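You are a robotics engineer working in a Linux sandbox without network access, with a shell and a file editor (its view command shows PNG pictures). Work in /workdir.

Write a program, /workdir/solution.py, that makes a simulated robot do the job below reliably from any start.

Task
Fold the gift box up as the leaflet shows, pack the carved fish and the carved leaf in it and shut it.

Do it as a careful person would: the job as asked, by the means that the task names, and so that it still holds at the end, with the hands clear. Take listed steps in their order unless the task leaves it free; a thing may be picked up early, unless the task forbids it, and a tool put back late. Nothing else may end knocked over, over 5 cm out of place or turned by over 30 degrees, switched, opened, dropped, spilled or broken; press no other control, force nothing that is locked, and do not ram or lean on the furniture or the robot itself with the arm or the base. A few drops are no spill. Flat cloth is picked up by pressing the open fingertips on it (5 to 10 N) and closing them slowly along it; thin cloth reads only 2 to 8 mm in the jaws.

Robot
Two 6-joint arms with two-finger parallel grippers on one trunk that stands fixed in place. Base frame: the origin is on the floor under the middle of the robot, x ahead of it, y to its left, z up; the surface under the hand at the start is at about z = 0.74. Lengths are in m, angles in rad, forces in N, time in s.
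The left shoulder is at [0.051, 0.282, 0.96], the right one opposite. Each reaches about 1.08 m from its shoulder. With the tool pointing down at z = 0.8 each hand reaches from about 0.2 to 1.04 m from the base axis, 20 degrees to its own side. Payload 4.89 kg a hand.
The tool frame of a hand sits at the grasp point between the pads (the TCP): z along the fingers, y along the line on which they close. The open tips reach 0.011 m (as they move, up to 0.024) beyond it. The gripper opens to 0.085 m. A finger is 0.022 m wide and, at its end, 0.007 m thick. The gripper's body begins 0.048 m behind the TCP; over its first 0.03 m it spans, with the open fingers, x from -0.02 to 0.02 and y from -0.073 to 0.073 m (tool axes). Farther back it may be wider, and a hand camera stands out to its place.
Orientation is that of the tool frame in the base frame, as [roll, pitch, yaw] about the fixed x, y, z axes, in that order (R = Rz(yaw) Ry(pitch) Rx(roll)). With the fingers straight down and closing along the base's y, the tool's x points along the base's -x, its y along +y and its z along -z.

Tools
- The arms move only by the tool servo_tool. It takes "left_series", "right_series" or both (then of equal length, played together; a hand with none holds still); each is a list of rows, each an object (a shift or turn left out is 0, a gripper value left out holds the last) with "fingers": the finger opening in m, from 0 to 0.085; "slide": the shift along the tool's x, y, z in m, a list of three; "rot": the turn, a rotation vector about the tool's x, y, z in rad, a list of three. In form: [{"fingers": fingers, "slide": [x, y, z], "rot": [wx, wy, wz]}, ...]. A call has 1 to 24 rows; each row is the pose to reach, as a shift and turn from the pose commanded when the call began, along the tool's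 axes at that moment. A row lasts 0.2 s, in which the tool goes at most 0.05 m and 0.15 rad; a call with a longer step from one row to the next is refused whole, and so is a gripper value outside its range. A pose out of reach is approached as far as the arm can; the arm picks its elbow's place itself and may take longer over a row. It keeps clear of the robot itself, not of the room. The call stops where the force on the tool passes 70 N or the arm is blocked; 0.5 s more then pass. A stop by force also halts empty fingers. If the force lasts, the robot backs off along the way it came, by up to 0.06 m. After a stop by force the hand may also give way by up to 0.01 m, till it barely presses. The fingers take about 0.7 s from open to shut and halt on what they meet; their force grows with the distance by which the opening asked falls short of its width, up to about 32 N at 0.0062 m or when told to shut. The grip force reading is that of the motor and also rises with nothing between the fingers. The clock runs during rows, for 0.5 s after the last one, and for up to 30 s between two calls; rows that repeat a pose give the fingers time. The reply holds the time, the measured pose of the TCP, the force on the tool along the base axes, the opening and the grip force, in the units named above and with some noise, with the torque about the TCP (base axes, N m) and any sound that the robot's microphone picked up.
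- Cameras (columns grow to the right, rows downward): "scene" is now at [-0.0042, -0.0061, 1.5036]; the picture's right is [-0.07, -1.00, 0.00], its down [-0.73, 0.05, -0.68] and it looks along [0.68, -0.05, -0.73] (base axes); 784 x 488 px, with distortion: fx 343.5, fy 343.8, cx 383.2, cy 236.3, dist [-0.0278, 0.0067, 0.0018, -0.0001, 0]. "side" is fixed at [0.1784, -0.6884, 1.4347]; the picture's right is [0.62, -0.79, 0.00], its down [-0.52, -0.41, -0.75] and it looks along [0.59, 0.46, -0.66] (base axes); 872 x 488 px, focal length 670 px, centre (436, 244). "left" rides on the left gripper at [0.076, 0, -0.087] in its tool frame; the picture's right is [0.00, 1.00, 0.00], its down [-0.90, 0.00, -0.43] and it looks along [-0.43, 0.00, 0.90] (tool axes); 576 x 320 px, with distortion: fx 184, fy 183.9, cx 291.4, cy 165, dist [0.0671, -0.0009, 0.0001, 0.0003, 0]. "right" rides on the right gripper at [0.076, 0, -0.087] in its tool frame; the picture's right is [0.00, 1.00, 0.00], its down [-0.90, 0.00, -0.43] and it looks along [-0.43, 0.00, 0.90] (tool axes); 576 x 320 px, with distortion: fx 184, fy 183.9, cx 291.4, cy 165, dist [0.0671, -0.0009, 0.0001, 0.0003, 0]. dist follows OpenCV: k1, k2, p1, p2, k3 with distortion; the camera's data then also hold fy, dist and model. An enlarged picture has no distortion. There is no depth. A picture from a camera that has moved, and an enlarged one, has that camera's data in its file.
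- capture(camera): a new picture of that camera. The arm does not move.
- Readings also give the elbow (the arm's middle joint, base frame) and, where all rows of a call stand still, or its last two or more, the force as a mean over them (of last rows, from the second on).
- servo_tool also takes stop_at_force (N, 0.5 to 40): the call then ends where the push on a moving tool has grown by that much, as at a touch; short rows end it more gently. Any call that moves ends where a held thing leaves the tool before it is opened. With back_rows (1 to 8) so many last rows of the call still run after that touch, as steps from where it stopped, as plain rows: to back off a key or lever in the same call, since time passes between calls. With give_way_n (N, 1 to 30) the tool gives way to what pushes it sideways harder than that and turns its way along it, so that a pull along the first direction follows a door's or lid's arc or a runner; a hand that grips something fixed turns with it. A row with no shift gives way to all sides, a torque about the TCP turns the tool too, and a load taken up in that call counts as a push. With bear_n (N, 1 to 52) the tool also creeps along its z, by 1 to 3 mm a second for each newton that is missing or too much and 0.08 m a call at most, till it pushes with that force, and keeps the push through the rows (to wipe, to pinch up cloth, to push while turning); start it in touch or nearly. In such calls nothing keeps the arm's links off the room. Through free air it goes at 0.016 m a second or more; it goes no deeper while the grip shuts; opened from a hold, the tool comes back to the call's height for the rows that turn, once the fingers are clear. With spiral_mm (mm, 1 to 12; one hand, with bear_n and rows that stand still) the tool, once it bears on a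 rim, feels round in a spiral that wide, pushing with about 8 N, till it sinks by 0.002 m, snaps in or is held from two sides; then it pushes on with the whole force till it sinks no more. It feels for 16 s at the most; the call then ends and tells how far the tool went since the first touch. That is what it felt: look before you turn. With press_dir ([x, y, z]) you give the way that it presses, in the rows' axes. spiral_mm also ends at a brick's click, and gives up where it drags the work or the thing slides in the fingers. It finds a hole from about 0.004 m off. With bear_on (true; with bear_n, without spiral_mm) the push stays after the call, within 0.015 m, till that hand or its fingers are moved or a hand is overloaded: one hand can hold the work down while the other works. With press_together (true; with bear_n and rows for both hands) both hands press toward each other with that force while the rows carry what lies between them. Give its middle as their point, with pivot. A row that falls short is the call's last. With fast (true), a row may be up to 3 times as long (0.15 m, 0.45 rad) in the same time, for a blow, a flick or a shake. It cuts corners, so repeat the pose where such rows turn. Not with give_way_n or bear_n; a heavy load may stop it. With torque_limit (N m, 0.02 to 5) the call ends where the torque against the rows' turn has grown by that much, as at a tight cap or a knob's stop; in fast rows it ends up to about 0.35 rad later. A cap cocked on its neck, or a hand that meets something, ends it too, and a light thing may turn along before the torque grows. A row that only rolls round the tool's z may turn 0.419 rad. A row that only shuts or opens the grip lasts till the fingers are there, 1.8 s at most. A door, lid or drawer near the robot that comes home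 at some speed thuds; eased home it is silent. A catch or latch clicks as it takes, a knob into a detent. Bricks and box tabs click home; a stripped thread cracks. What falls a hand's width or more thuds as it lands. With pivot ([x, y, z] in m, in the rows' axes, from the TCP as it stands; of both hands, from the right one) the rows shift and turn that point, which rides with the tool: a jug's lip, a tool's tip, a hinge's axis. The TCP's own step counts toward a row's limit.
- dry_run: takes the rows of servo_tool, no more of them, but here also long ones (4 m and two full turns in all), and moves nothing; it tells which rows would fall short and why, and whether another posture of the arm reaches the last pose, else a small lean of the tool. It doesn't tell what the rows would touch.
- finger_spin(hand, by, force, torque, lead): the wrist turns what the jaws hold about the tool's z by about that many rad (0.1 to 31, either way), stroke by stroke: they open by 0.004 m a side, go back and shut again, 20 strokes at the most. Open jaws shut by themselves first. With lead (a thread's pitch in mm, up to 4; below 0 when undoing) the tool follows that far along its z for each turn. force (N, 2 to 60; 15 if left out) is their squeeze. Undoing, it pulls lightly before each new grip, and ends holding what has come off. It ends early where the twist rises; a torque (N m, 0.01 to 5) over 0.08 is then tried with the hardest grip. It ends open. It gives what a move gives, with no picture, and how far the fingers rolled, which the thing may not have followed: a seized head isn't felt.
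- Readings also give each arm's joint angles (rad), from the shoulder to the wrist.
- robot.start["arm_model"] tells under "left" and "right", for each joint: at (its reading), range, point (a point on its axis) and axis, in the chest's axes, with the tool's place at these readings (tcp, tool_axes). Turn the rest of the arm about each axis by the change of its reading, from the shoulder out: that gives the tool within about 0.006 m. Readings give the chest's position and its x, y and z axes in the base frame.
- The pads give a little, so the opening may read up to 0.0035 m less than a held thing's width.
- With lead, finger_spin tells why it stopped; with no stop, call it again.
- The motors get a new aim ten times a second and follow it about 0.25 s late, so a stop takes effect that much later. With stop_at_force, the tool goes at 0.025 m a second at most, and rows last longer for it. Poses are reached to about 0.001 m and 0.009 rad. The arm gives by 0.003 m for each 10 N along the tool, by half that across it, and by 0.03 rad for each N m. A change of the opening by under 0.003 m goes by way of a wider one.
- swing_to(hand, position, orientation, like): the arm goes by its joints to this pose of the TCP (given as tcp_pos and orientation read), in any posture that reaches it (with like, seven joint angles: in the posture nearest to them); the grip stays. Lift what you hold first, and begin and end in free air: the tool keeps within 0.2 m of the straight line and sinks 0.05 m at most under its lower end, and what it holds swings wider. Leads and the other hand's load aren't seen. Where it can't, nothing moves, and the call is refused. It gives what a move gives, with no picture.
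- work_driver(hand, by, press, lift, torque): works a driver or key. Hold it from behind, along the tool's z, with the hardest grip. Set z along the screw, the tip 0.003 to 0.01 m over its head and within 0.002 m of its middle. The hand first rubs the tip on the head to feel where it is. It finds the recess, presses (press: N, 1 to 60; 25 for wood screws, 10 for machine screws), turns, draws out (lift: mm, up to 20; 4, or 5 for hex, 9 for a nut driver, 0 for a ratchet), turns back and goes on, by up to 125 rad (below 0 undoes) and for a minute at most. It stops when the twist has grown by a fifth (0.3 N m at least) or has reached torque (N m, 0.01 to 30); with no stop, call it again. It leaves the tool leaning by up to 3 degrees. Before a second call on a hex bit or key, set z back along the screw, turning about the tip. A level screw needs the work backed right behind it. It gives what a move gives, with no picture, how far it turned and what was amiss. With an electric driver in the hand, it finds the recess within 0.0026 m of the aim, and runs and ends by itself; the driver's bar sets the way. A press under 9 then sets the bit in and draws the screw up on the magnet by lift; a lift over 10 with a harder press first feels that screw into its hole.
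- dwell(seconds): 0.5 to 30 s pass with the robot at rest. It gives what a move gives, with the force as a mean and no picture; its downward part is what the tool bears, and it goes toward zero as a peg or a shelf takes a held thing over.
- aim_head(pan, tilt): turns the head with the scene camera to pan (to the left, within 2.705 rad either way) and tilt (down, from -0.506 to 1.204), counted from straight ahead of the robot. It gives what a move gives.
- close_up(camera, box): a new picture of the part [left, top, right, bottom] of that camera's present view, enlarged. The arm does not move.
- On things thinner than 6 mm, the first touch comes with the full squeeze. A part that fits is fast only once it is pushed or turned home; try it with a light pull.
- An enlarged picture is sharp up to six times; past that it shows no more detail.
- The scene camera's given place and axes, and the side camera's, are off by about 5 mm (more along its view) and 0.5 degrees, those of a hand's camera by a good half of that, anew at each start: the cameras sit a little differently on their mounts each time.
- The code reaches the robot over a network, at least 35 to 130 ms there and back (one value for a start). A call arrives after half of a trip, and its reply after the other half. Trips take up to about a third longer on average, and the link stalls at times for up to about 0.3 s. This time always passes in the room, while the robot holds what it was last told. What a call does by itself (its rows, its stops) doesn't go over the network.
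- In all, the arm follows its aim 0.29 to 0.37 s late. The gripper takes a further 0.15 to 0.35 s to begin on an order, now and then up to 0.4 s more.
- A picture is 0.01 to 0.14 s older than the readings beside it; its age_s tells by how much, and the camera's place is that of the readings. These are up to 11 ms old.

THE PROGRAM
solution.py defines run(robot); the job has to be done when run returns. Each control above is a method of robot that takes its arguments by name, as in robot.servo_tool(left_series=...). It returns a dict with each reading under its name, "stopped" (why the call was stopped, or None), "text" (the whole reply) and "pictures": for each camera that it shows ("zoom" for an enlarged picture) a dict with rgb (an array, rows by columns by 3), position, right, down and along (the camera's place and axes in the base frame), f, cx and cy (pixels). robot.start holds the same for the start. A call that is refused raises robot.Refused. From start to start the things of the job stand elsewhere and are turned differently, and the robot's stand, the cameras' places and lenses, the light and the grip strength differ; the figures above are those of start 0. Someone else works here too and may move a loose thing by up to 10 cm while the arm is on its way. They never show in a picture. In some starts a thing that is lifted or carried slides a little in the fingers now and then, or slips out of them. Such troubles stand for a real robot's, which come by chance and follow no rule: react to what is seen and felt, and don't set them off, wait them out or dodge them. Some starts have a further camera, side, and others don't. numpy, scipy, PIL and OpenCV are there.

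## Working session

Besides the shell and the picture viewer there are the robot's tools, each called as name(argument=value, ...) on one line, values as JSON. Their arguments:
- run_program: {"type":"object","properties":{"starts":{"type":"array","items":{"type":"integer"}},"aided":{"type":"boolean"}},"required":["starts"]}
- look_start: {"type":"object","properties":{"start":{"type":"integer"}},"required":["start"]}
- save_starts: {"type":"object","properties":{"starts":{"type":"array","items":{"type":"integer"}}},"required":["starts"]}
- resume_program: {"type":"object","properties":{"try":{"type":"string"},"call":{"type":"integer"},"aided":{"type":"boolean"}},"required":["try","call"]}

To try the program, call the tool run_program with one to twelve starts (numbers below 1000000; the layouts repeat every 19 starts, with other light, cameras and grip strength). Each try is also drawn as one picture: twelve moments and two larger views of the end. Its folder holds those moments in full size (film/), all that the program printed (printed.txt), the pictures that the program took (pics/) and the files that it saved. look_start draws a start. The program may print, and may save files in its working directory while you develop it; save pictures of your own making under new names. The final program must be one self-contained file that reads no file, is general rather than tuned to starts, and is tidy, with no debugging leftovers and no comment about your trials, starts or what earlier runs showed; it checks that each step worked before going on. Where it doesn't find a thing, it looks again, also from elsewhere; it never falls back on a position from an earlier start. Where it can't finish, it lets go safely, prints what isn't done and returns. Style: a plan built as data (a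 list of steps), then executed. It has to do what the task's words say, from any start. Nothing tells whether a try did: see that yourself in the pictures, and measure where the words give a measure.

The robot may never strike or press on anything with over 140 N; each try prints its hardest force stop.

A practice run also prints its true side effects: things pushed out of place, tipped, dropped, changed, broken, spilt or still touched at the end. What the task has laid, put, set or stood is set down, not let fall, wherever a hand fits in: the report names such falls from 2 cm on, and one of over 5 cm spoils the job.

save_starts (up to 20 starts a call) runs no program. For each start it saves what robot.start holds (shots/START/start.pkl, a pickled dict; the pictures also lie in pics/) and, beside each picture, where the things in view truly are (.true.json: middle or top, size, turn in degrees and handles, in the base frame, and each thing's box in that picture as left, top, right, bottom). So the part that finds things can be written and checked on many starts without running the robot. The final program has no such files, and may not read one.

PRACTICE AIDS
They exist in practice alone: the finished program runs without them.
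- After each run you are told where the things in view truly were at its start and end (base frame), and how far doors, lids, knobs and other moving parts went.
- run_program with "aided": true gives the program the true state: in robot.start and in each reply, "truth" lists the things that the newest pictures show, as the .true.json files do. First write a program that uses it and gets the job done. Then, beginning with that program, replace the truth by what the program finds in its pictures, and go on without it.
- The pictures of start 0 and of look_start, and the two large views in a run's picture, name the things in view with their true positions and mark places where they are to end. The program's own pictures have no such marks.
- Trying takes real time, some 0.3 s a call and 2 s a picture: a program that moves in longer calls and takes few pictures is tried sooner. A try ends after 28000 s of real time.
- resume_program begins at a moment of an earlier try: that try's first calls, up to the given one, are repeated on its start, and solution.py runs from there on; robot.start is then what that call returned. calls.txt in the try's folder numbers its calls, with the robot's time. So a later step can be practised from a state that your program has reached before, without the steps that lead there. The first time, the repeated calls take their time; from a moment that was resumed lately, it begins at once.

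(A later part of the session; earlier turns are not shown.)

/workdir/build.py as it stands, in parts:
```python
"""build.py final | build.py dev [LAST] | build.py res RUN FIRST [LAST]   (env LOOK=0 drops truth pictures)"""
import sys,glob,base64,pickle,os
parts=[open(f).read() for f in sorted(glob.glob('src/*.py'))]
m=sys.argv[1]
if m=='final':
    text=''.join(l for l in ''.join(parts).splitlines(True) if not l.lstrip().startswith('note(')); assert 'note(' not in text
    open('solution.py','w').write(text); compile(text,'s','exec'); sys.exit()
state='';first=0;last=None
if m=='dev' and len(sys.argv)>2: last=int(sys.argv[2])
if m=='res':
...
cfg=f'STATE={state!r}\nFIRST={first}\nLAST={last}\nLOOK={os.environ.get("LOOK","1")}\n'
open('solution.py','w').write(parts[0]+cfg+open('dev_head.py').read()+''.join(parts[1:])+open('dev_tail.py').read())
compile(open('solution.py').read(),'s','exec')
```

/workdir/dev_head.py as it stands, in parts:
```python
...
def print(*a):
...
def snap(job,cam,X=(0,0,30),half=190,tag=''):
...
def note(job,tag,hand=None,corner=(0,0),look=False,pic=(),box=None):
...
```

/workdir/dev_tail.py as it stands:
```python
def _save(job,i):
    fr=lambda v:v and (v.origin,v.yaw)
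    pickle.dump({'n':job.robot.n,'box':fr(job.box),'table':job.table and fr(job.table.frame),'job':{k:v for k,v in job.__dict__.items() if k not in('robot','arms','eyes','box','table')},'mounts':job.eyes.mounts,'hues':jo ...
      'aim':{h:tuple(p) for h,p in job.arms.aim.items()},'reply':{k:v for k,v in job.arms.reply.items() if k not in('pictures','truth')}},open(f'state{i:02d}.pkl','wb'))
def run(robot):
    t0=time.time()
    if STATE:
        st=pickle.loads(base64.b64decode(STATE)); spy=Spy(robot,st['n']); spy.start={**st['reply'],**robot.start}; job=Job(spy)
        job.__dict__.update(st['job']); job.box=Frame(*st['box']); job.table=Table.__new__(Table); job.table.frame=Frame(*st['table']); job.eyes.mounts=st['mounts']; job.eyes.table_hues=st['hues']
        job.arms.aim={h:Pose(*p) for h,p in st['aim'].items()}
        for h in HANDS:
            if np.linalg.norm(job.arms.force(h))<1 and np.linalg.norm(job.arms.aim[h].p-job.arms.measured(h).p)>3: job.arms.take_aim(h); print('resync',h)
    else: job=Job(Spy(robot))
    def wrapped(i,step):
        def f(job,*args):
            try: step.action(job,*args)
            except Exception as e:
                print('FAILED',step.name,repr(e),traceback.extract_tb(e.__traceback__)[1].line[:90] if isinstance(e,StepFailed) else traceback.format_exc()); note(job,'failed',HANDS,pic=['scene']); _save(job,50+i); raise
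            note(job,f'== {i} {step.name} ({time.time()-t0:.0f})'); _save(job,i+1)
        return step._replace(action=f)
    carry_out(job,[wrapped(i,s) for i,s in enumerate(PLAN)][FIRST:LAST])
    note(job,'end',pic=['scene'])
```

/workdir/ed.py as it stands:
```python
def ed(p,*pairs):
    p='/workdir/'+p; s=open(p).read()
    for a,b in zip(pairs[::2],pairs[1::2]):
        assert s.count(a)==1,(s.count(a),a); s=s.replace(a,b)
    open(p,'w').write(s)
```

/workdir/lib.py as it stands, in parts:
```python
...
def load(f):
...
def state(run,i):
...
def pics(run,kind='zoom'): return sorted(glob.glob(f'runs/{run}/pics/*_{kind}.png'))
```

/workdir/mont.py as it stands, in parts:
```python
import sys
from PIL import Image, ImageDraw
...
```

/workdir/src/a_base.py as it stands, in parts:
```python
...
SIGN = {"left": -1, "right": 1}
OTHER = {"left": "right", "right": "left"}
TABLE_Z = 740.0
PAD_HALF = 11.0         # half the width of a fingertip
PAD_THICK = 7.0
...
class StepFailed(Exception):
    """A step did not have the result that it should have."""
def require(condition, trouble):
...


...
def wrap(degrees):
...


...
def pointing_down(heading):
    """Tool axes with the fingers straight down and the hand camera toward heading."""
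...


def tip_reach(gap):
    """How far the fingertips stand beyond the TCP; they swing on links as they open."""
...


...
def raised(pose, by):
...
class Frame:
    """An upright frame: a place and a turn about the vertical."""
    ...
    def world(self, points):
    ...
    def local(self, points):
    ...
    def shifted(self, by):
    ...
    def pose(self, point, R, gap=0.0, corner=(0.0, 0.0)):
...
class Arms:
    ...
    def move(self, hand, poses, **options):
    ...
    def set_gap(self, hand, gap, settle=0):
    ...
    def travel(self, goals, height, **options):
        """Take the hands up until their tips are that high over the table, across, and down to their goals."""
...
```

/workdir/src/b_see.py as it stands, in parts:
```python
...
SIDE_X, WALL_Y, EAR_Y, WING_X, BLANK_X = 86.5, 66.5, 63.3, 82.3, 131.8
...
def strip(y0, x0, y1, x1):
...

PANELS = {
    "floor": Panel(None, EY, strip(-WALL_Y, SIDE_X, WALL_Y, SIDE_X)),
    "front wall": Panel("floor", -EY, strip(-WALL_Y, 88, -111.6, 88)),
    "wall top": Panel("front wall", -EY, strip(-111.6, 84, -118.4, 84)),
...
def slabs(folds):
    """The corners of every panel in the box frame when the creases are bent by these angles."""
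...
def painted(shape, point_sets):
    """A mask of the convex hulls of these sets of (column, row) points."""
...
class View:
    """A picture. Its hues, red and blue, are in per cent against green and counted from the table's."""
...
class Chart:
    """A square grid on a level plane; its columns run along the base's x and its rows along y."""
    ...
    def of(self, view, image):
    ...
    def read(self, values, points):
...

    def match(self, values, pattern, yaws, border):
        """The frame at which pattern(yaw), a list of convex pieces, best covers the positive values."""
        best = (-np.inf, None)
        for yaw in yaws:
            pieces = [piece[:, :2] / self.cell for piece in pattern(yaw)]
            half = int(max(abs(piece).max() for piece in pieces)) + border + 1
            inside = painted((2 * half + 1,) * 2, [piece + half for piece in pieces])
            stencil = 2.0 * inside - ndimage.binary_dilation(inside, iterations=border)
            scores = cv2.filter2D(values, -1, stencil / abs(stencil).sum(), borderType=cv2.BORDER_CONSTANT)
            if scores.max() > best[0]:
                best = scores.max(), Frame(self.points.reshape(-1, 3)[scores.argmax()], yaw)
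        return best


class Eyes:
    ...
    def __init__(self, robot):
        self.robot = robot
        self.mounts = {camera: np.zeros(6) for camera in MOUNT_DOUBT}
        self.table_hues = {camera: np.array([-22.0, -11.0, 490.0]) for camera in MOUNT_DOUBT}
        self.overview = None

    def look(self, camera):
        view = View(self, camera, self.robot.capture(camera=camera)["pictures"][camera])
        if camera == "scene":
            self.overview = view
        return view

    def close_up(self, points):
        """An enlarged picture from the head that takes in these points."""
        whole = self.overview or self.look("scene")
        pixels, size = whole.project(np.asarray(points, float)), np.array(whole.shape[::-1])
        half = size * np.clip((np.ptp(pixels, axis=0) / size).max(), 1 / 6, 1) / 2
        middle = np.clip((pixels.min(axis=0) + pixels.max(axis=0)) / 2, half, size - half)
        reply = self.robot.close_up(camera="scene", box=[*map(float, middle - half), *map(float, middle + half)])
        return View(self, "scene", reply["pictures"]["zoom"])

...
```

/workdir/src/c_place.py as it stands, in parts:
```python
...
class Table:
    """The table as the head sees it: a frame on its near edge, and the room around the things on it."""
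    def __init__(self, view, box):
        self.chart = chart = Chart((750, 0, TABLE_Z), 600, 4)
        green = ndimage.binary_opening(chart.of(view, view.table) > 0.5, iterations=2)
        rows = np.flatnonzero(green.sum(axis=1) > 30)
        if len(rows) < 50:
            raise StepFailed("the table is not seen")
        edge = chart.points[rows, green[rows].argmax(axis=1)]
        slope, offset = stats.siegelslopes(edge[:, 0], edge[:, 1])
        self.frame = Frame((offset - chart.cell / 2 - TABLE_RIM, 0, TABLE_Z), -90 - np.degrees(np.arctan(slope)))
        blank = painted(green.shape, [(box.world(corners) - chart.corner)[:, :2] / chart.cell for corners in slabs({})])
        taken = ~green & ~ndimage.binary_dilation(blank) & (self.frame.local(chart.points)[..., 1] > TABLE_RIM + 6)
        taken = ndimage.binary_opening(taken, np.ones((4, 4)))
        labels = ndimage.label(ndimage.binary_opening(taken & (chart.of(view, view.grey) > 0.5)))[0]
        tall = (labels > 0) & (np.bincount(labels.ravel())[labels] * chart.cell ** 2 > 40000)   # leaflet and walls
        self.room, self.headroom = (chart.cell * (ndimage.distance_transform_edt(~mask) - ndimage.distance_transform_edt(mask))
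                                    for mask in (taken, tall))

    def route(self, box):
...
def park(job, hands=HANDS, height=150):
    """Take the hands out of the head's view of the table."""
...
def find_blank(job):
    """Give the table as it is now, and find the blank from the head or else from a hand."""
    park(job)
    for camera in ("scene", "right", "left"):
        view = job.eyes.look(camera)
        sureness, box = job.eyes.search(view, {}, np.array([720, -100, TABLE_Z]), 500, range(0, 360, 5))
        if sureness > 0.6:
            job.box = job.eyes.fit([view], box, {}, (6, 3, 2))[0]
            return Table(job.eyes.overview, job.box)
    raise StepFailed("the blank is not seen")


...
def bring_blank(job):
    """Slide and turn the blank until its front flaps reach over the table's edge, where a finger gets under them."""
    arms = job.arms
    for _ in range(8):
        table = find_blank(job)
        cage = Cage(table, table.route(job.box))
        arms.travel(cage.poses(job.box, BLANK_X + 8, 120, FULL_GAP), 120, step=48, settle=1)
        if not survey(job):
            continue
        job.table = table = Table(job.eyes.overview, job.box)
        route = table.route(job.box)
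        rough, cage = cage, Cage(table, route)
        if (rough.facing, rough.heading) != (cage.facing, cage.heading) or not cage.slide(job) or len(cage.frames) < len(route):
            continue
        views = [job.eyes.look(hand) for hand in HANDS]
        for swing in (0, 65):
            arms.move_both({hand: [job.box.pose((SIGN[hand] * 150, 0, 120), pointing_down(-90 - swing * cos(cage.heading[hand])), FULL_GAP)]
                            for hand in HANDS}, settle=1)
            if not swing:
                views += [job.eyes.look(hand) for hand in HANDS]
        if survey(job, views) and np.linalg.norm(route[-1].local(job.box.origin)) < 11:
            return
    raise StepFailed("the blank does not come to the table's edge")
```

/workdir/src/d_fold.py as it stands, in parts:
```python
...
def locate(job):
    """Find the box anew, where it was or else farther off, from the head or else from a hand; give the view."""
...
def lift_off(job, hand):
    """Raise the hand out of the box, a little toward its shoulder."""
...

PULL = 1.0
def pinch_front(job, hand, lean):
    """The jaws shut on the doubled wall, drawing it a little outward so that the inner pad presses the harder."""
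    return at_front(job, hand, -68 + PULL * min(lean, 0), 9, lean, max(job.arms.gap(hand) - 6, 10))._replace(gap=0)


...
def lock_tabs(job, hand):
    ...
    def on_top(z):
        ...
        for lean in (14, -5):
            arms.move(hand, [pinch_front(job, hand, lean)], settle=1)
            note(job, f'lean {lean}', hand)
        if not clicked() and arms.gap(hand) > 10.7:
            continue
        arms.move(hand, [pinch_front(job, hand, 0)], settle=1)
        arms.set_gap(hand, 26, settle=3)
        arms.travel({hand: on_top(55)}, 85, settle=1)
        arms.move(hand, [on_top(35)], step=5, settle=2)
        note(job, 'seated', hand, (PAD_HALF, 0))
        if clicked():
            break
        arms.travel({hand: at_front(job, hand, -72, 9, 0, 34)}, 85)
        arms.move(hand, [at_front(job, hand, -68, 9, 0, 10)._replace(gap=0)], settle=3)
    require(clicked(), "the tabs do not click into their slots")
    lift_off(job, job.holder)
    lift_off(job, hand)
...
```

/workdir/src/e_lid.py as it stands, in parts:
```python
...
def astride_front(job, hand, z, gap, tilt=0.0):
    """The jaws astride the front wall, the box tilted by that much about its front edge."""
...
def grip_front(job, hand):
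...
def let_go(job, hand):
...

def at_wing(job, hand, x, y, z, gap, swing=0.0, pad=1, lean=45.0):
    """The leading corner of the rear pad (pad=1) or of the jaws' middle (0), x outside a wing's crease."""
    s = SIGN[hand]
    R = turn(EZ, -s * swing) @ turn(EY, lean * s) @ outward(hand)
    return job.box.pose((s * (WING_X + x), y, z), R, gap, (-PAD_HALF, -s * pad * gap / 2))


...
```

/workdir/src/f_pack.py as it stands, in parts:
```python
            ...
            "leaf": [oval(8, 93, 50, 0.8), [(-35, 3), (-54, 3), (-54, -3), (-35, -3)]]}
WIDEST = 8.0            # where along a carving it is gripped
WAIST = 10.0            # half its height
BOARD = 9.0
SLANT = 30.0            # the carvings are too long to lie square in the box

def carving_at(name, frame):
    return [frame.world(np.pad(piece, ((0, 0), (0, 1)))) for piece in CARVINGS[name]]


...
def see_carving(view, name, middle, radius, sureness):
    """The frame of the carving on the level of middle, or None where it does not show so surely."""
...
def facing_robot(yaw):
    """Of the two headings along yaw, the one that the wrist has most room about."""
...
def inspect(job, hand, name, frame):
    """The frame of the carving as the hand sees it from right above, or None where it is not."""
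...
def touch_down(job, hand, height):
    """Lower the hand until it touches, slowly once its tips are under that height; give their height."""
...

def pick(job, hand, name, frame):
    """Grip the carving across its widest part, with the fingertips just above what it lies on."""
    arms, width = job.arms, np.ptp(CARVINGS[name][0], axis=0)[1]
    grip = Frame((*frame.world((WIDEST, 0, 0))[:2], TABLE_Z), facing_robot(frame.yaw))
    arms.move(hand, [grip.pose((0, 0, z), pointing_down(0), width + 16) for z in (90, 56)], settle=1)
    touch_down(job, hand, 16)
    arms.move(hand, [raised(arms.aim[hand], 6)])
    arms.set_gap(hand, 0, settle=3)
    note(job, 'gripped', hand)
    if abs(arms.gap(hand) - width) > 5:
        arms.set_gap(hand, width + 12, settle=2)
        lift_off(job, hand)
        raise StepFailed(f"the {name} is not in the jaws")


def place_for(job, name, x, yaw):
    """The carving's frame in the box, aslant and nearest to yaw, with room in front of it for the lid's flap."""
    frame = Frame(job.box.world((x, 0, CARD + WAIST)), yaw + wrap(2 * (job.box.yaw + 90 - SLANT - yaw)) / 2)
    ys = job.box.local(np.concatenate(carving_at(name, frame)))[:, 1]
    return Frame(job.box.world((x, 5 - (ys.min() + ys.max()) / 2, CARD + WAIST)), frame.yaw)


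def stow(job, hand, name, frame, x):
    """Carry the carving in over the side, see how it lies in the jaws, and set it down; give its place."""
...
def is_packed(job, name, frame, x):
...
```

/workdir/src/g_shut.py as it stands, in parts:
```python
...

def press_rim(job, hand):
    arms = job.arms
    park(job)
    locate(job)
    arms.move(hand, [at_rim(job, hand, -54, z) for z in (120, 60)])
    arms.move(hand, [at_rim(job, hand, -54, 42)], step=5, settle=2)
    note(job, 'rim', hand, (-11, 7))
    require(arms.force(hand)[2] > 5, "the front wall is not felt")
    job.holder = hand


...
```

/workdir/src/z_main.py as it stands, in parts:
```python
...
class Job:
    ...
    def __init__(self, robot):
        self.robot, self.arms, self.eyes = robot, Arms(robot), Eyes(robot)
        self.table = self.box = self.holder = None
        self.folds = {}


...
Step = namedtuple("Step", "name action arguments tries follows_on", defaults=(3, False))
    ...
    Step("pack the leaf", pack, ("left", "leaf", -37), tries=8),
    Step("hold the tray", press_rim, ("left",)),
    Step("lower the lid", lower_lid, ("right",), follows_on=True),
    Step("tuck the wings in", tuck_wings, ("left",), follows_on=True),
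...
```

```bash
cd /workdir && python3 - <<'E'
from ed import ed
ed('src/d_fold.py','PULL = 1.0\n','','-68 + PULL * min(lean, 0)','-68 + min(lean, 0)','on_top(35)','on_top(38)',
'''"""The jaws shut on the doubled wall, drawing it a little outward so that the inner pad presses the harder."""''',
'''"""The jaws shut on the doubled wall. Leaning inward they also pull, so that the inner tip presses the harder."""''')
ed('src/b_see.py','''    def match(self, values''','''    def covered(self, pieces):
        return painted(self.points.shape[:2], [(piece - self.corner)[:, :2] / self.cell for piece in pieces]) > 0

    def distances(self, taken):
        """How far each cell is from the taken ones; within them it is negative."""
        return self.cell * (ndimage.distance_transform_edt(~taken) - ndimage.distance_transform_edt(taken))

    def match(self, values''',
'        self.overview = None\n','        self.newest = {}\n',
'''        view = View(self, camera, self.robot.capture(camera=camera)["pictures"][camera])
        if camera == "scene":
            self.overview = view
        return view
''','''        self.newest[camera] = View(self, camera, self.robot.capture(camera=camera)["pictures"][camera])
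        return self.newest[camera]
''','self.overview or self.look("scene")','self.newest.get("scene") or self.look("scene")')
ed('src/c_place.py','''        blank = painted(green.shape, [(box.world(corners) - chart.corner)[:, :2] / chart.cell for corners in slabs({})])
''','''        blank = chart.covered(map(box.world, slabs({})))
''','''        self.room, self.headroom = (chart.cell * (ndimage.distance_transform_edt(~mask) - ndimage.distance_transform_edt(mask))
                                    for mask in (taken, tall))
''','''        self.room, self.headroom = chart.distances(taken), chart.distances(tall)
''','return Table(job.eyes.overview, job.box)','return Table(job.eyes.newest["scene"], job.box)','table = Table(job.eyes.overview, job.box)','table = Table(job.eyes.newest["scene"], job.box)')
s=open('src/f_pack.py').read()
s=s.replace('''WIDEST = 8.0            # where along a carving it is gripped
WAIST = 10.0            # half its height
''','''WAIST = 10.0            # half the height of a carving
''').replace('''

def carving_at(''','''
Grip = namedtuple("Grip", "along width play")       # play is the room on either side while the jaws are open
MIDDLE = {"fish": Grip(8, 41, 8), "leaf": Grip(8, 50, 8)}
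ENDS = {"fish": [Grip(-33, 26, 5), Grip(42, 36, 5)], "leaf": [Grip(-49, 6, 7), Grip(42, 40, 5)]}


def carving_at(''',1)
i=s.index('def pick('); j=s.index('def place_for')
s=s[:i]+'''def pick(job, hand, name, frame, grip):
    """Grip the carving with the fingertips just above what it lies on."""
    arms, gap = job.arms, grip.width + 2 * grip.play
    jaws = Frame((*frame.world((grip.along, 0, 0))[:2], TABLE_Z), facing_robot(frame.yaw))
    arms.move(hand, [jaws.pose((0, 0, z), pointing_down(0), gap) for z in (90, 56)], settle=1)
    touch_down(job, hand, 16)
    arms.move(hand, [raised(arms.aim[hand], 3.5 + tip_reach(grip.width) - tip_reach(gap))])
    arms.set_gap(hand, 0, settle=3)
    note(job, f'gripped {grip}', hand)
    if abs(arms.gap(hand) - grip.width) > 5:
        arms.set_gap(hand, max(gap - 4, arms.gap(hand) + 4), settle=2)
        lift_off(job, hand)
        raise StepFailed(f"the {name} is not in the jaws")


def fingers_at(frame, grip):
    """Points on the outline of the open fingers where they come down beside a carving."""
    outline = [(0, 2), (-PAD_HALF, PAD_THICK), (PAD_HALF, PAD_THICK), (-7, 13), (0, 13), (7, 13)]
    return frame.world([(grip.along + u, s * (grip.width / 2 + grip.play + v), 0) for s in (-1, 1) for u, v in outline])


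def room_around(job, view, name, frame):
    """A function that tells how far points keep from everything but this carving."""
    chart = Chart(frame.origin, 170, 2)
    free = chart.covered([job.box.world(np.pad(INSIDE, ((0, 0), (0, 1))))])
    if chart.read(free, frame.origin[None]) > 0.5:
        free &= ~chart.covered(map(job.box.world, job.packed))
    else:
        own = ndimage.binary_dilation(chart.covered(carving_at(name, frame)), iterations=2)
        free = ndimage.binary_closing(own | (chart.of(view, view.table | view.grey) > 0.5), np.ones((3, 3)))
        free &= job.table.frame.local(chart.points)[..., 1] > 0
    room = chart.distances(~free)
    return lambda points: chart.read(room, points).min()


def make_room(job, hand, name, frame):
    """Move the carving by one of its ends until the fingers fit beside its middle; give its frame and that grip."""
    arms, wide, narrow = job.arms, MIDDLE[name], MIDDLE[name]._replace(play=4)

    def ease(shift):
        place = frame.shifted(shift)
        return min(room(fingers_at(place, wide)), *map(room, carving_at(name, place)), 6) - np.linalg.norm(shift) / 20
    for _ in range(3):
        room = room_around(job, job.eyes.newest[hand], name, frame)
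        note(job, f'room {[round(float(room(fingers_at(frame, grip)))) for grip in (wide, narrow, *ENDS[name])]}')
        grip = max((wide, narrow, *ENDS[name]), key=lambda grip: min(room(fingers_at(frame, grip)), 1))
        if grip in (wide, narrow):
            return frame, grip
        place = frame.shifted(max(((u, v, 0) for u in range(-50, 51, 5) for v in range(-50, 51, 5)), key=ease))
        pick(job, hand, name, frame, grip)
        lifted = raised(arms.aim[hand], BOARD + 5)
        arms.move(hand, [lifted, lifted._replace(p=lifted.p + place.origin - frame.origin)], step=10, settle=1, carrying=True)
        touch_down(job, hand, 16)
        arms.set_gap(hand, arms.gap(hand) + 9, settle=2)
        frame = inspect(job, hand, name, place)
        require(frame, f"the {name} is not where it was put")
    return frame, narrow


'''+s[j:]
s=s.replace('''        pick(job, hand, name, frame)
        frame = inspect(job, hand, name, stow(job, hand, name, frame, x))
        require(frame and is_packed(job, name, frame, x), f"the {name} does not lie in its place in the box")
''','''        frame, grip = make_room(job, hand, name, frame)
        pick(job, hand, name, frame, grip)
        frame = inspect(job, hand, name, stow(job, hand, name, frame, x))
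        require(frame and is_packed(job, name, frame, x), f"the {name} does not lie in its place in the box")
    job.packed += map(job.box.local, carving_at(name, frame))
''')
open('src/f_pack.py','w').write(s)
ed('src/b_see.py','''

PANELS = {''','''

INSIDE = strip(-58, 85, 62, 85)     # the floor between the raised walls
PANELS = {''')
ed('src/z_main.py','        self.folds = {}\n','        self.folds, self.packed = {}, []\n')
E
cat > t8.py <<'E'
from lib import *
import sys
class J: pass
for run in sorted(glob.glob('runs/037*')):
    r=run[5:]; e,box,folds=state(r,12); st=pickle.load(open(f'{run}/state12.pkl','rb'))
    job=J(); job.box=box; job.packed=[]; job.table=J(); job.table.frame=Frame(*st['table'])
    P=pics(r,'left')[-7:]; out=[]
    for name,f in (('fish',P[0]),('leaf',P[3])):
        v=View(e,'left',load(f)); p=v.picture; c=1000*np.array(p['position']); c[2]=759
        fr=see_carving(v,name,c,120,0.6)
        room=room_around(job,v,name,fr)
        out.append([round(float(room(fingers_at(fr,g)))) for g in (MIDDLE[name],*ENDS[name])]+[round(float(min(map(room,carving_at(name,fr)))))])
    print(r,out)
E
python3 t8.py
```

```text
037_start13 [[16, 28, 27, 19], [78, 23, 103, 31]]
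037_start19 [[16, 34, 27, 27], [67, 108, 33, 32]]
037_start27 [[17, 33, 28, 24], [79, 25, 113, 34]]
037_start28 [[18, 33, 29, 24], [78, 23, 112, 30]]
037_start29 [[17, 35, 27, 28], [64, 109, 30, 28]]
037_start33 [[16, 34, 29, 26], [65, 16, 86, 23]]
037_start34 [[15, 35, 26, 31], [62, 75, 28, 27]]
037_start35 [[17, 32, 28, 22], [76, 21, 97, 26]]
037_start36 [[17, 33, 27, 28], [71, 100, 40, 44]]
037_start44 [[16, 31, 27, 20], [72, 16, 88, 22]]
```

```bash
cd /workdir && cat > faults.py <<'E'
_stow=stow
def stow(job,hand,name,frame,x):
    if not FAULTS.get(name): return _stow(job,hand,name,frame,x)
    f=FAULTS[name].pop(0); arms=job.arms; width=arms.gap(hand); picked=arms.aim[hand]
    if isinstance(f,tuple):
        job.robot.capture(camera='scene'); T={t['name']:t for t in job.robot.truth}[f[0]]; o=Frame((*(1000*np.array(T['centre'][:2])),740),T['yaw'])
        over=Frame(o.world((f[1],f[2],0)),facing_robot(o.yaw+f[3])).pose((0,0,68),pointing_down(0),width)._replace(gap=0)
    else: over=job.box.pose((f,0,68),pointing_down(-90-SLANT),width)._replace(gap=0)
    arms.move(hand,[raised(picked,over.p[2]-picked.p[2]),over],step=30,settle=1,carrying=True)
    if isinstance(f,tuple) and len(f)>4: arms.move(hand,[raised(over,f[4]-68)],settle=1)
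    arms.set_gap(hand,width+10,settle=3); snap(job,'scene',job.box.local(over.p)*(1,1,0),130,tag='drop'); 
    T={t['name']:t for t in job.robot.truth}.get('carved '+name,{})
    print('#### DROPPED',name,f,T and (job.box.local(1000*np.array(T['centre'])),wrap(T['yaw']-job.box.yaw).__round__(),T['tilt']))
    raise StepFailed('dropped')
PLAN=[s._replace(tries=24) if s.action is pack else s for s in PLAN]
E
python3 - <<'E'
from ed import ed
ed('build.py',"+open('dev_tail.py').read())","+(f\"FAULTS={os.environ['FAULTS']}\\n\"+open('faults.py').read() if 'FAULTS' in os.environ else '')+open('dev_tail.py').read())")
E
FAULTS='{"fish":[("carved leaf",0,-50,0,30),-122,-95,-62,("carved leaf",0,-10,30)],"leaf":[-112,-80,-50]}' ST=12 python3 build.py res 037_start13 13 15
```

```text
resume runs/037_start13 call 139
```

resume_program(try="037_start13", call=139, aided=true)

```text
start 13: the program ran to its end; ended at 909 s after 401 calls; force stops 0; side effects: gift leaf was dropped, not set down; carved leaf was let fall 5 cm into its place; picture: runs/045_start13/film.png
truly, at the start (base frame, m): gift box middle [0.581, -0.143, 0.741], turned -110.0 degrees; carved fish middle [0.552, 0.091, 0.758], turned -51.0 degrees; gift box inside top [0.582, -0.144, 0.743], turned -110.0 degrees; carved leaf middle [0.617, 0.145, 0.758], turned -51.0 degrees; gift box right lid wing middle [0.712, -0.297, 0.741], turned to 0.0 degrees (shut 90.0, open 0.0); gift box right back ear middle [0.626, -0.276, 0.741], turned to 0.0 degrees (shut 90.0, open 0.0); gift box lid middle [0.743, -0.203, 0.741], turned to -0.0 degrees (shut 90.0, open 0.0); gift box back wall middle [0.664, -0.174, 0.741], turned to -0.0 degrees (shut 90.0, open 0.0); gift box lid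 flap middle [0.818, -0.23, 0.741], turned to 0.0 degrees (shut 90.0, open 0.0); gift box right side middle [0.543, -0.246, 0.741], turned to 0.0 degrees (shut 90.0, open 0.0); gift box left lid wing middle [0.78, -0.111, 0.741], turned to 0.0 degrees (shut 90.0, open 0.0); orange t-shirt middle [0.791, 0.327, 0.783], its own corners (two of the hem, then the upper outer ends) [[0.8, 0.233, 0.744], [0.774, 0.337, 0.742], [0.919, 0.247, 0.752], [0.725, 0.263, 0.741]], the middle of its top edge [0.824, 0.437, 0.744], 12% lying open; box leaflet middle [0.886, -0.507, 0.873], turned -77.0 degrees; gift box left back ear middle [0.701, -0.072, 0.741], turned to 0.0 degrees (shut 90.0, open 0.0); duster middle [0.586, 0.349, 0.758], its own corners [[0.647, 0.412, 0.741], [0.688, 0.293, 0.753], [0.46, 0.288, 0.741], [0.544, 0.456, 0.741]], 34% lying open; gift box right front ear middle [0.457, -0.214, 0.741], turned to -0.0 degrees (shut 90.0, open 0.0)
truly, at the end (base frame, m): gift box middle [0.485, -0.137, 0.741], turned -84.0 degrees; carved fish middle [0.498, -0.173, 0.752], turned -27.0 degrees; gift box inside top [0.487, -0.137, 0.743], turned -84.0 degrees; carved leaf middle [0.481, -0.097, 0.752], turned -23.0 degrees; gift box lid middle [0.639, -0.121, 0.801], turned to -0.6 degrees (shut 90.0, open 0.0); gift box left back ear middle [0.544, -0.069, 0.764], turned to 83.9 degrees (shut 90.0, open 0.0); gift box back wall middle [0.57, -0.129, 0.754], turned to 34.6 degrees (shut 90.0, open 0.0); gift box right back ear middle [0.554, -0.192, 0.764], turned to 91.6 degrees (shut 90.0, open 0.0); gift box left lid wing middle [0.625, -0.028, 0.813], turned to 43.4 degrees (shut 90.0, open 0.0); gift box wall top middle [0.422, -0.144, 0.787], turned to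 86.9 degrees (shut 90.0, open 0.0); gift box left side middle [0.476, -0.051, 0.764], turned to 89.1 degrees (shut 90.0, open 0.0); gift box lid flap middle [0.69, -0.116, 0.854], turned to 56.0 degrees (shut 90.0, open 0.0); gift box right lid wing middle [0.645, -0.216, 0.813], turned to 43.5 degrees (shut 90.0, open 0.0); gift box inner wall middle [0.426, -0.143, 0.765], turned to 92.2 degrees (shut 90.0, open 0.0); gift box right side middle [0.494, -0.224, 0.764], turned to 89.1 degrees (shut 90.0, open 0.0); gift box front wall middle [0.419, -0.144, 0.764], turned to 89.3 degrees (shut 90.0, open 0.0)
truly, parts that move: gift box right lid wing turns from 90 (shut) to 0 (open) degrees: 0 at the start, -0.4 to 87.6 on the way, 43.5 at the end; gift box right back ear turns from 90 (shut) to 0 (open) degrees: 0 at the start, -78.9 to 172 on the way, 91.6 at the end; gift box lid turns from 90 (shut) to 0 (open) degrees: -0 at the start, -0.6 to 11.9 on the way, -0.6 at the end; gift box back wall turns from 90 (shut) to 0 (open) degrees: -0 at the start, -1.2 to 81.4 on the way, 34.6 at the end; gift box lid flap turns from 90 (shut) to 0 (open) degrees: 0 at the start, 0 to 112.1 on the way, 56 at the end; gift box right side turns from 90 (shut) to 0 (open) degrees: 0 at the start, 0 to 161.5 on the way, 89.1 at the end; gift box left lid wing turns from 90 (shut) to 0 (open) degrees: 0 at the start, 0 to 87.6 on the way, 43.4 at the end; gift box left back ear turns from 90 (shut) to 0 (open) degrees: 0 at the start, -78.9 to 172 on the way, 83.9 at the end
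```

```bash
cd /workdir && ./L 1 'DROPPED|room|gripped|Could|see |==|Error|Trace|carried|down' 150 | grep -v "dropped\.$" | sed -E 's/ box\[.*//; s/F\[[^]]*\]//'; d=$(ls -d runs/* | tail -1); python3 mont.py pics/a.png 4 450 $d/s*drop.png $d/s*end.png
```

```text
19:22:35
#### runs/045_start13
 see fish 0.63 [553.4 81.9 759. ] -42
 see fish 0.92 [552.2 89.9 759. ] -50
[145 281s] room [16, 20, 29, 27]: fish[-243. 8. 18.] leaf[-304. 66. 18.]
[150 290s] gripped Grip(along=8, width=41, play=8): l tip[-235.5 13.9 13.2]  g41.7 fish[-243. 7. 19.] leaf[-304. 66. 18.]
#### DROPPED fish ('carved leaf', 0, -50, 0, 30) (([-277.6, 23. , 18. ]), 47, 0)
 see fish 0.58 [572.6 113.5 759. ] -36
 see fish 0.89 [571.4 122.7 759. ] -50
[166 309s] room [-18, -14, 12, -11]: fish[-278. 23. 18.] leaf[-304. 66. 18.]
[171 319s] gripped Grip(along=-33, width=26, play=5): l tip[-299.2 -0.6 12.6]  g26.4 fish[-277. 23. 19.] leaf[-304. 66. 18.]
 see fish 0.89 [552.2 105. 759. ] -50
[177 328s] room [8, 12, 32, 15]: fish[-258. 5. 18.] leaf[-304. 66. 18.]
[182 338s] gripped Grip(along=8, width=41, play=8): l tip[-251.5 12.4 12.5]  g41.8 fish[-258. 5. 18.] leaf[-304. 66. 18.]
#### DROPPED fish -122 (([-129.2, -16.1, 10. ]), 56, 0)
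 see fish 0.81 [506.8 -17.5 759. ] -38
 see fish 0.92 [514.8 -18.7 759. ] -40
[196 357s] room [-6, -3, 23, -19]: fish[-130. -16. 10.] leaf[-304. 67. 18.]
[201 368s] gripped Grip(along=-33, width=26, play=5): l tip[-147.7 -42.9 3.2]  g27.3 fish[-129. -16. 10.] leaf[-304. 67. 18.]
 see fish 0.94 [513.6 -5.9 759. ] -40
[207 378s] room [7, 10, 21, -11]: fish[-143. -18. 10.] leaf[-304. 67. 18.]
[212 388s] gripped Grip(along=8, width=41, play=8): l tip[-139.1 -12.2 4.4]  g41.6 fish[-143. -18. 10.] leaf[-304. 67. 18.]
#### DROPPED fish -95 (([-114.6, 9.1, 10. ]), 89, 0)
 see fish 0.78 [532.2 -35.5 759. ] -8
 see fish 0.94 [537.4 -35.5 759. ] -8
[226 407s] room [-17, -13, -6, -13]: fish[-115. 9. 10.] leaf[-305. 67. 18.]
[230 414s] gripped Grip(along=-33, width=26, play=5): l tip[-117.1 -24.7 43.6]  g0.0 fish[-115. 9. 10.] leaf[-305. 67. 18.]
FAILED pack the fish StepFailed('the fish is not in the jaws') frame, grip = make_room(job, hand, name, frame)
Could not pack the fish: the fish is not in the jaws.
 see fish 0.79 [534.4 -35.6 759. ] -8
 see fish 0.94 [537.2 -35.6 759. ] -8
[243 433s] room [-17, -13, -5, -13]: fish[-115. 9. 10.] leaf[-305. 67. 18.]
[248 443s] gripped Grip(along=-33, width=26, play=5): l tip[-117.5 -25. 12.6]  g0.0 fish[-115. 16. 9.] leaf[-305. 67. 18.]
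FAILED pack the fish StepFailed('the fish is not in the jaws') frame, grip = make_room(job, hand, name, frame)
Could not pack the fish: the fish is not in the jaws.
 see fish 0.82 [542.2 -37.9 759. ] -10
 see fish 0.94 [545. -37.9 759. ] -10
[261 461s] room [-16, -12, -3, -13]: fish[-118. 17. 10.] leaf[-307. 71. 18.]
[266 471s] gripped Grip(along=-33, width=26, play=5): l tip[-119.8 -15.3 12.6]  g0.0 fish[-116. 27. 9.] leaf[-307. 71. 18.]
FAILED pack the fish StepFailed('the fish is not in the jaws') frame, grip = make_room(job, hand, name, frame)
Could not pack the fish: the fish is not in the jaws.
 see fish 0.82 [551.2 -38.3 759. ] -14
 see fish 0.94 [554. -37.1 759. ] -14
[279 490s] room [-15, -11, 4, -13]: fish[-120. 27. 10.] leaf[-308. 71. 18.]
[284 500s] gripped Grip(along=-33, width=26, play=5): l tip[-125.7 -5.9 12.8]  g0.1 fish[-121. 36. 9.] leaf[-308. 71. 18.]
FAILED pack the fish StepFailed('the fish is not in the jaws') frame, grip = make_room(job, hand, name, frame)
Could not pack the fish: the fish is not in the jaws.
 see fish 0.81 [560. -40. 759.] -16
 see fish 0.95 [564. -40. 759.] -16
[297 519s] room [-16, -12, 3, -16]: fish[-119. 35. 10.] leaf[-308. 71. 18.]
[302 529s] gripped Grip(along=-33, width=26, play=5): l tip[-125.6 4.9 8.7]  g26.6 fish[-119. 36. 10.] leaf[-308. 71. 18.]
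 see fish 0.94 [559.9 -18. 759. ] -16
[308 538s] room [6, 10, 23, 6]: fish[-141. 30. 10.] leaf[-308. 71. 18.]
[313 548s] gripped Grip(along=8, width=41, play=8): l tip[-138.5 37.8 12. ]  g41.4 fish[-140. 29. 10.] leaf[-308. 71. 18.]
#### DROPPED fish -62 (([-60.7, -6.2, 37. ]), 64, 32)
 see fish 0.67 [606.8 -196.4 759. ] 88
 see fish 0.58 [752.8 -266.8 759. ] -108
 see fish 0.58 [521.6 -88.4 759. ] -42
 see fish 0.78 [513.2 -91.2 759. ] -36
[329 572s] room [-13, -10, -25, 9]: fish[-61. -6. 37.] leaf[-309. 71. 18.]
[334 583s] gripped Grip(along=42, width=36, play=5): l tip[-42.3 26.5 7.8]  g39.1 fish[-60. -7. 37.] leaf[-309. 71. 18.]
 see fish 0.94 [521.8 -120.4 759. ] -32
[340 593s] room [15, 19, 7, 0]: fish[-37. 2. 12.] leaf[-309. 71. 18.]
[345 603s] gripped Grip(along=8, width=41, play=8): l tip[-32.3 9.8 6.5]  g41.3 fish[-36. 2. 12.] leaf[-309. 71. 18.]
#### DROPPED fish ('carved leaf', 0, -10, 30) (([-306.8, 62.3, 36. ]), 75, 0)
 see fish 0.68 [629.2 139.6 759. ] -8
 see fish 0.72 [612.8 140. 759. ] -20
[360 622s] room [6, 2, -5, -2]: fish[-306. 63. 36.] leaf[-308. 72. 18.]
[365 632s] gripped Grip(along=8, width=41, play=8): l tip[-302.3 75.4 15.1]  g54.8 fish[-304. 65. 36.] leaf[-307. 73. 18.]
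Could not pack the fish: the fish is not in the jaws.
 see fish 0.68 [632.8 140. 759. ] -6
 see fish 0.72 [614. 141.2 759. ] -14
[378 648s] room [6, 2, -4, -6]: fish[-304. 65. 36.] leaf[-307. 73. 18.]
[382 656s] gripped Grip(along=8, width=41, play=8): l tip[-302.9 77.6 28.6]  g41.7 fish[-305. 65. 37.] leaf[-308. 73. 18.]
 see fish 0.71 [502.9 -184.3 817.3] -36
[385 660s] carried [6. 19.5 0. ]: l tip[37.1 -0.2 70.3]  g41.7 fish[31. -11. 78.] leaf[-308. 73. 18.]
[388 668s] down: l tip[43.4 19.4 4.3]  g41.7 fish[37. 8. 12.] leaf[-308. 73. 18.]
 see fish 0.94 [520.4 -192.2 753. ] -36
[392 673s] == 13 pack the fish (603): fish[37. 8. 12.] leaf[-308. 73. 18.]
 see leaf 0.90 [621.8 145.2 759. ] -44
 see leaf 0.95 [617.8 144. 759. ] -46
[397 683s] room [78, 78, 22, 98]: fish[37. 8. 12.] leaf[-308. 73. 18.]
[402 692s] gripped Grip(along=8, width=50, play=8): l tip[-301. 78.6 12.4]  g49.9 fish[37. 8. 12.] leaf[-307. 72. 18.]
#### DROPPED leaf -112 (([-146.5, 32.1, 15. ]), 54, 167)
 see leaf 0.91 [562.4 -13.8 759. ] -44
 see leaf 0.93 [561.2 -12.6 759. ] -42
[416 712s] room [8, 11, 21, -9]: fish[37. 8. 12.] leaf[-146. 32. 15.]
[421 721s] gripped Grip(along=8, width=50, play=8): l tip[-140.9 36.5 11.8]  g51.6 fish[37. 8. 12.] leaf[-145. 31. 14.]
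Could not pack the leaf: a move ended early: stopped in row 6 (left hand): the held thing left the tool; the commanded pose is now the measured one.
 see leaf 0.93 [555.6 -20.2 759. ] -26
 see leaf 0.93 [557.2 -20.2 759. ] -26
[433 738s] room [-5, -2, 24, -10]: fish[37. 8. 12.] leaf[-138. 29. 9.]
[438 749s] gripped Grip(along=-49, width=6, play=7): l tip[-155.3 -18.4 2.9]  g6.7 fish[37. 8. 12.] leaf[-138. 29. 9.]
 see leaf 0.94 [555.9 -10.6 759. ] -30
[444 758s] room [7, 10, 22, -3]: fish[37. 8. 12.] leaf[-148. 27. 14.]
[449 767s] gripped Grip(along=8, width=50, play=8): l tip[-144. 32.6 12.6]  g52.1 fish[37. 8. 12.] leaf[-147. 27. 14.]
#### DROPPED leaf -50 (([-52.1, -7.3, 12. ]), 58, 180)
 see leaf 0.90 [528.1 -111.8 759. ] 144
 see leaf 0.92 [514.5 -103.8 759. ] -36
[463 787s] room [-5, -1, -14, 8]: fish[36. 8. 12.] leaf[-53. -7. 12.]
[468 797s] gripped Grip(along=42, width=40, play=5): l tip[-29.9 29.7 5.7]  g38.4 fish[36. 7. 12.] leaf[-54. -7. 12.]
 see leaf 0.94 [509.4 -100. 759. ] -36
 see leaf 0.90 [509.4 -101.2 759. ] -36
[476 808s] room [-7, -3, -16, 11]: fish[32. 3. 12.] leaf[-55. -11. 12.]
[481 818s] gripped Grip(along=42, width=40, play=5): l tip[-31.7 24.2 6.4]  g38.2 fish[32. 3. 12.] leaf[-56. -12. 12.]
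FAILED pack the leaf StepFailed('a move ended early: stopped in row 5 (left hand): the held thing left the tool; the commanded pose is now the measure
Could not pack the leaf: a move ended early: stopped in row 5 (left hand): the held thing left the tool; the commanded pose is now the measured one.
 see leaf 0.91 [493.9 -92.7 759. ] -34
 see leaf 0.89 [493.9 -93.9 759. ] -32
[495 838s] room [-4, 0, -13, 8]: fish[37. 11. 12.] leaf[-52. -5. 12.]
[500 848s] gripped Grip(along=42, width=40, play=5): l tip[-28.3 30.1 6.5]  g38.8 fish[37. 11. 12.] leaf[-51. -6. 12.]
FAILED pack the leaf StepFailed('a move ended early: stopped in row 4 (left hand): the held thing left the tool; the commanded pose is now the measure
Could not pack the leaf: a move ended early: stopped in row 4 (left hand): the held thing left the tool; the commanded pose is now the measured one.
 see leaf 0.91 [470.4 -85. 759. ] -26
 see leaf 0.92 [470.4 -86.2 759. ] -24
[512 865s] room [-6, -2, -15, 8]: fish[37. 13. 12.] leaf[-53. -6. 12.]
[517 876s] gripped Grip(along=42, width=40, play=5): l tip[-31. 29.8 6.5]  g39.9 fish[37. 12. 12.] leaf[-53. -6. 12.]
 see leaf 0.95 [482.1 -96.8 759. ] -26
[523 885s] room [6, 10, -5, -5]: fish[37. 12. 12.] leaf[-41. 5. 12.]
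[528 895s] gripped Grip(along=8, width=50, play=8): l tip[-35.8 11.5 8.5]  g50.2 fish[37. 12. 12.] leaf[-40. 4. 12.]
 see leaf 0.78 [472.1 -99.2 815. ] -24
[531 897s] carried [1.6 10.5 0. ]: l tip[-36.2 -0.4 68. ]  g50.2 fish[38. 13. 12.] leaf[-40. -8. 71.]
[534 904s] down: l tip[-35.3 11.2 8.2]  g50.2 fish[38. 13. 12.] leaf[-40. 4. 12.]
 see leaf 0.95 [481.4 -98.5 753. ] -24
[538 909s] == 14 pack the leaf (914): fish[38. 13. 12.] leaf[-40. 4. 12.]
```

View /workdir/pics/a.png

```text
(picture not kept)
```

```bash
cd /workdir
python3 - <<'E'
from ed import ed
ed('src/f_pack.py','''ENDS = {"fish": [Grip(-33, 26, 5), Grip(42, 36, 5)], "leaf": [Grip(-49, 6, 7), Grip(42, 40, 5)]}
''','''ENDS = {"fish": [Grip(28, 41, 4), Grip(-12, 40, 4), Grip(-33, 26, 5), Grip(42, 37, 5)],
        "leaf": [Grip(28, 48, 4), Grip(-12, 48, 4), Grip(-49, 6, 7)]}
''','3.5 + tip_reach','2 + tip_reach')
s=open('src/f_pack.py').read()
i=s.index('def make_room'); j=s.index('def place_for')
s=s[:i]+'''def set_apart(job, hand, name, frame, grip, room):
    """Take the carving in this grip to the nearest place where the fingers fit beside its middle; give that place."""
    arms = job.arms

    def ease(place):
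        least = min(room(fingers_at(place, MIDDLE[name])), *map(room, carving_at(name, place)), 6)
        return least - np.linalg.norm(place.origin - frame.origin) / 20
    place = max((frame.shifted((u, v, 0)) for u in range(-50, 51, 5) for v in range(-50, 51, 5)), key=ease)
    pick(job, hand, name, frame, grip)
    lifted = raised(arms.aim[hand], BOARD + 5)
    way = [lifted, lifted._replace(p=lifted.p + place.origin - frame.origin)]
    arms.move(hand, way, step=10, settle=1, carrying=True)
    touch_down(job, hand, 16)
    arms.set_gap(hand, arms.gap(hand) + 9, settle=2)
    return place


def make_room(job, hand, name, frame):
    """Move the tray or the carving until the fingers fit beside the carving's middle; give its frame and that grip."""
    s, wide, narrow = SIGN[hand], MIDDLE[name], MIDDLE[name]._replace(play=4)
    aside = job.home.shifted((-s * 35, 0, 0))
    for _ in range(3):
        room = room_around(job, job.eyes.newest[hand], name, frame)
        note(job, f'room {[round(float(room(fingers_at(frame, grip)))) for grip in (wide, narrow, *ENDS[name])]}')
        grip = max((wide, narrow, *ENDS[name]), key=lambda grip: min(room(fingers_at(frame, grip)), 1))
        beyond_side = s * job.box.local(fingers_at(frame, wide))[:, 0] - SIDE_X
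        if beyond_side.mean() > 0 and beyond_side.min() < 4 and not stands_at(job, aside):
            slide_tray(job, OTHER[hand], aside)
        elif grip in (wide, narrow):
            return frame, grip
        else:
            frame = set_apart(job, hand, name, frame, grip, room)
        frame = inspect(job, hand, name, frame)
        require(frame, f"the {name} is no longer where it lay")
    return frame, narrow


'''+s[j:]
open('src/f_pack.py','w').write(s)
ed('src/e_lid.py','''def at_wing(''','''def stands_at(job, place):
    return np.linalg.norm(place.local(job.box.origin)) < 20 and abs(wrap(job.box.yaw - place.yaw)) < 8


def slide_tray(job, hand, place):
    """Take the tray by its front wall and slide it to that frame."""
    park(job)
    locate(job)
    job.arms.travel({hand: astride_front(job, hand, 100, 40)}, 130)
    grip_front(job, hand)
    job.box = place
    job.arms.move(hand, [astride_front(job, hand, 25, 0)], step=8, settle=1)
    let_go(job, hand)
    park(job)
    locate(job)
    require(stands_at(job, place), "the tray does not slide")


def at_wing(''')
ed('src/c_place.py','''< 11:
            return
''','''< 11:
            job.home = job.box
            return
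''')
ed('src/g_shut.py','''def press_rim(job, hand):
    arms = job.arms
    park(job)
    locate(job)
''','''def bring_tray(job, hand):
    """Put the tray back where it was folded, if it has strayed."""
    park(job)
    locate(job)
    if not stands_at(job, job.home):
        slide_tray(job, hand, job.home)


def press_rim(job, hand):
    """Hold the tray down by its front wall."""
    arms = job.arms
''')
ed('src/z_main.py','self.table = self.box = self.holder','self.table = self.box = self.home = self.holder',
'''    Step("hold the tray", press_rim, ("left",)),
''','''    Step("bring the tray to its place", bring_tray, ("right",)),
    Step("hold the tray", press_rim, ("left",), follows_on=True),
''')
ed('dev_tail.py',"'box':fr(job.box),","'box':fr(job.box),'home':fr(job.home),","'eyes','box','table')","'eyes','box','table','home')","job.box=Frame(*st['box']);","job.box=Frame(*st['box']); job.home=Frame(*st.get('home',st['box']));")
E
FAULTS='{"fish":[("carved leaf",0,-48,0,30),-95,-75,-105],"leaf":[-70,-52]}' ST=12 python3 build.py res 037_start13 13
```

```text
resume runs/037_start13 call 139
```

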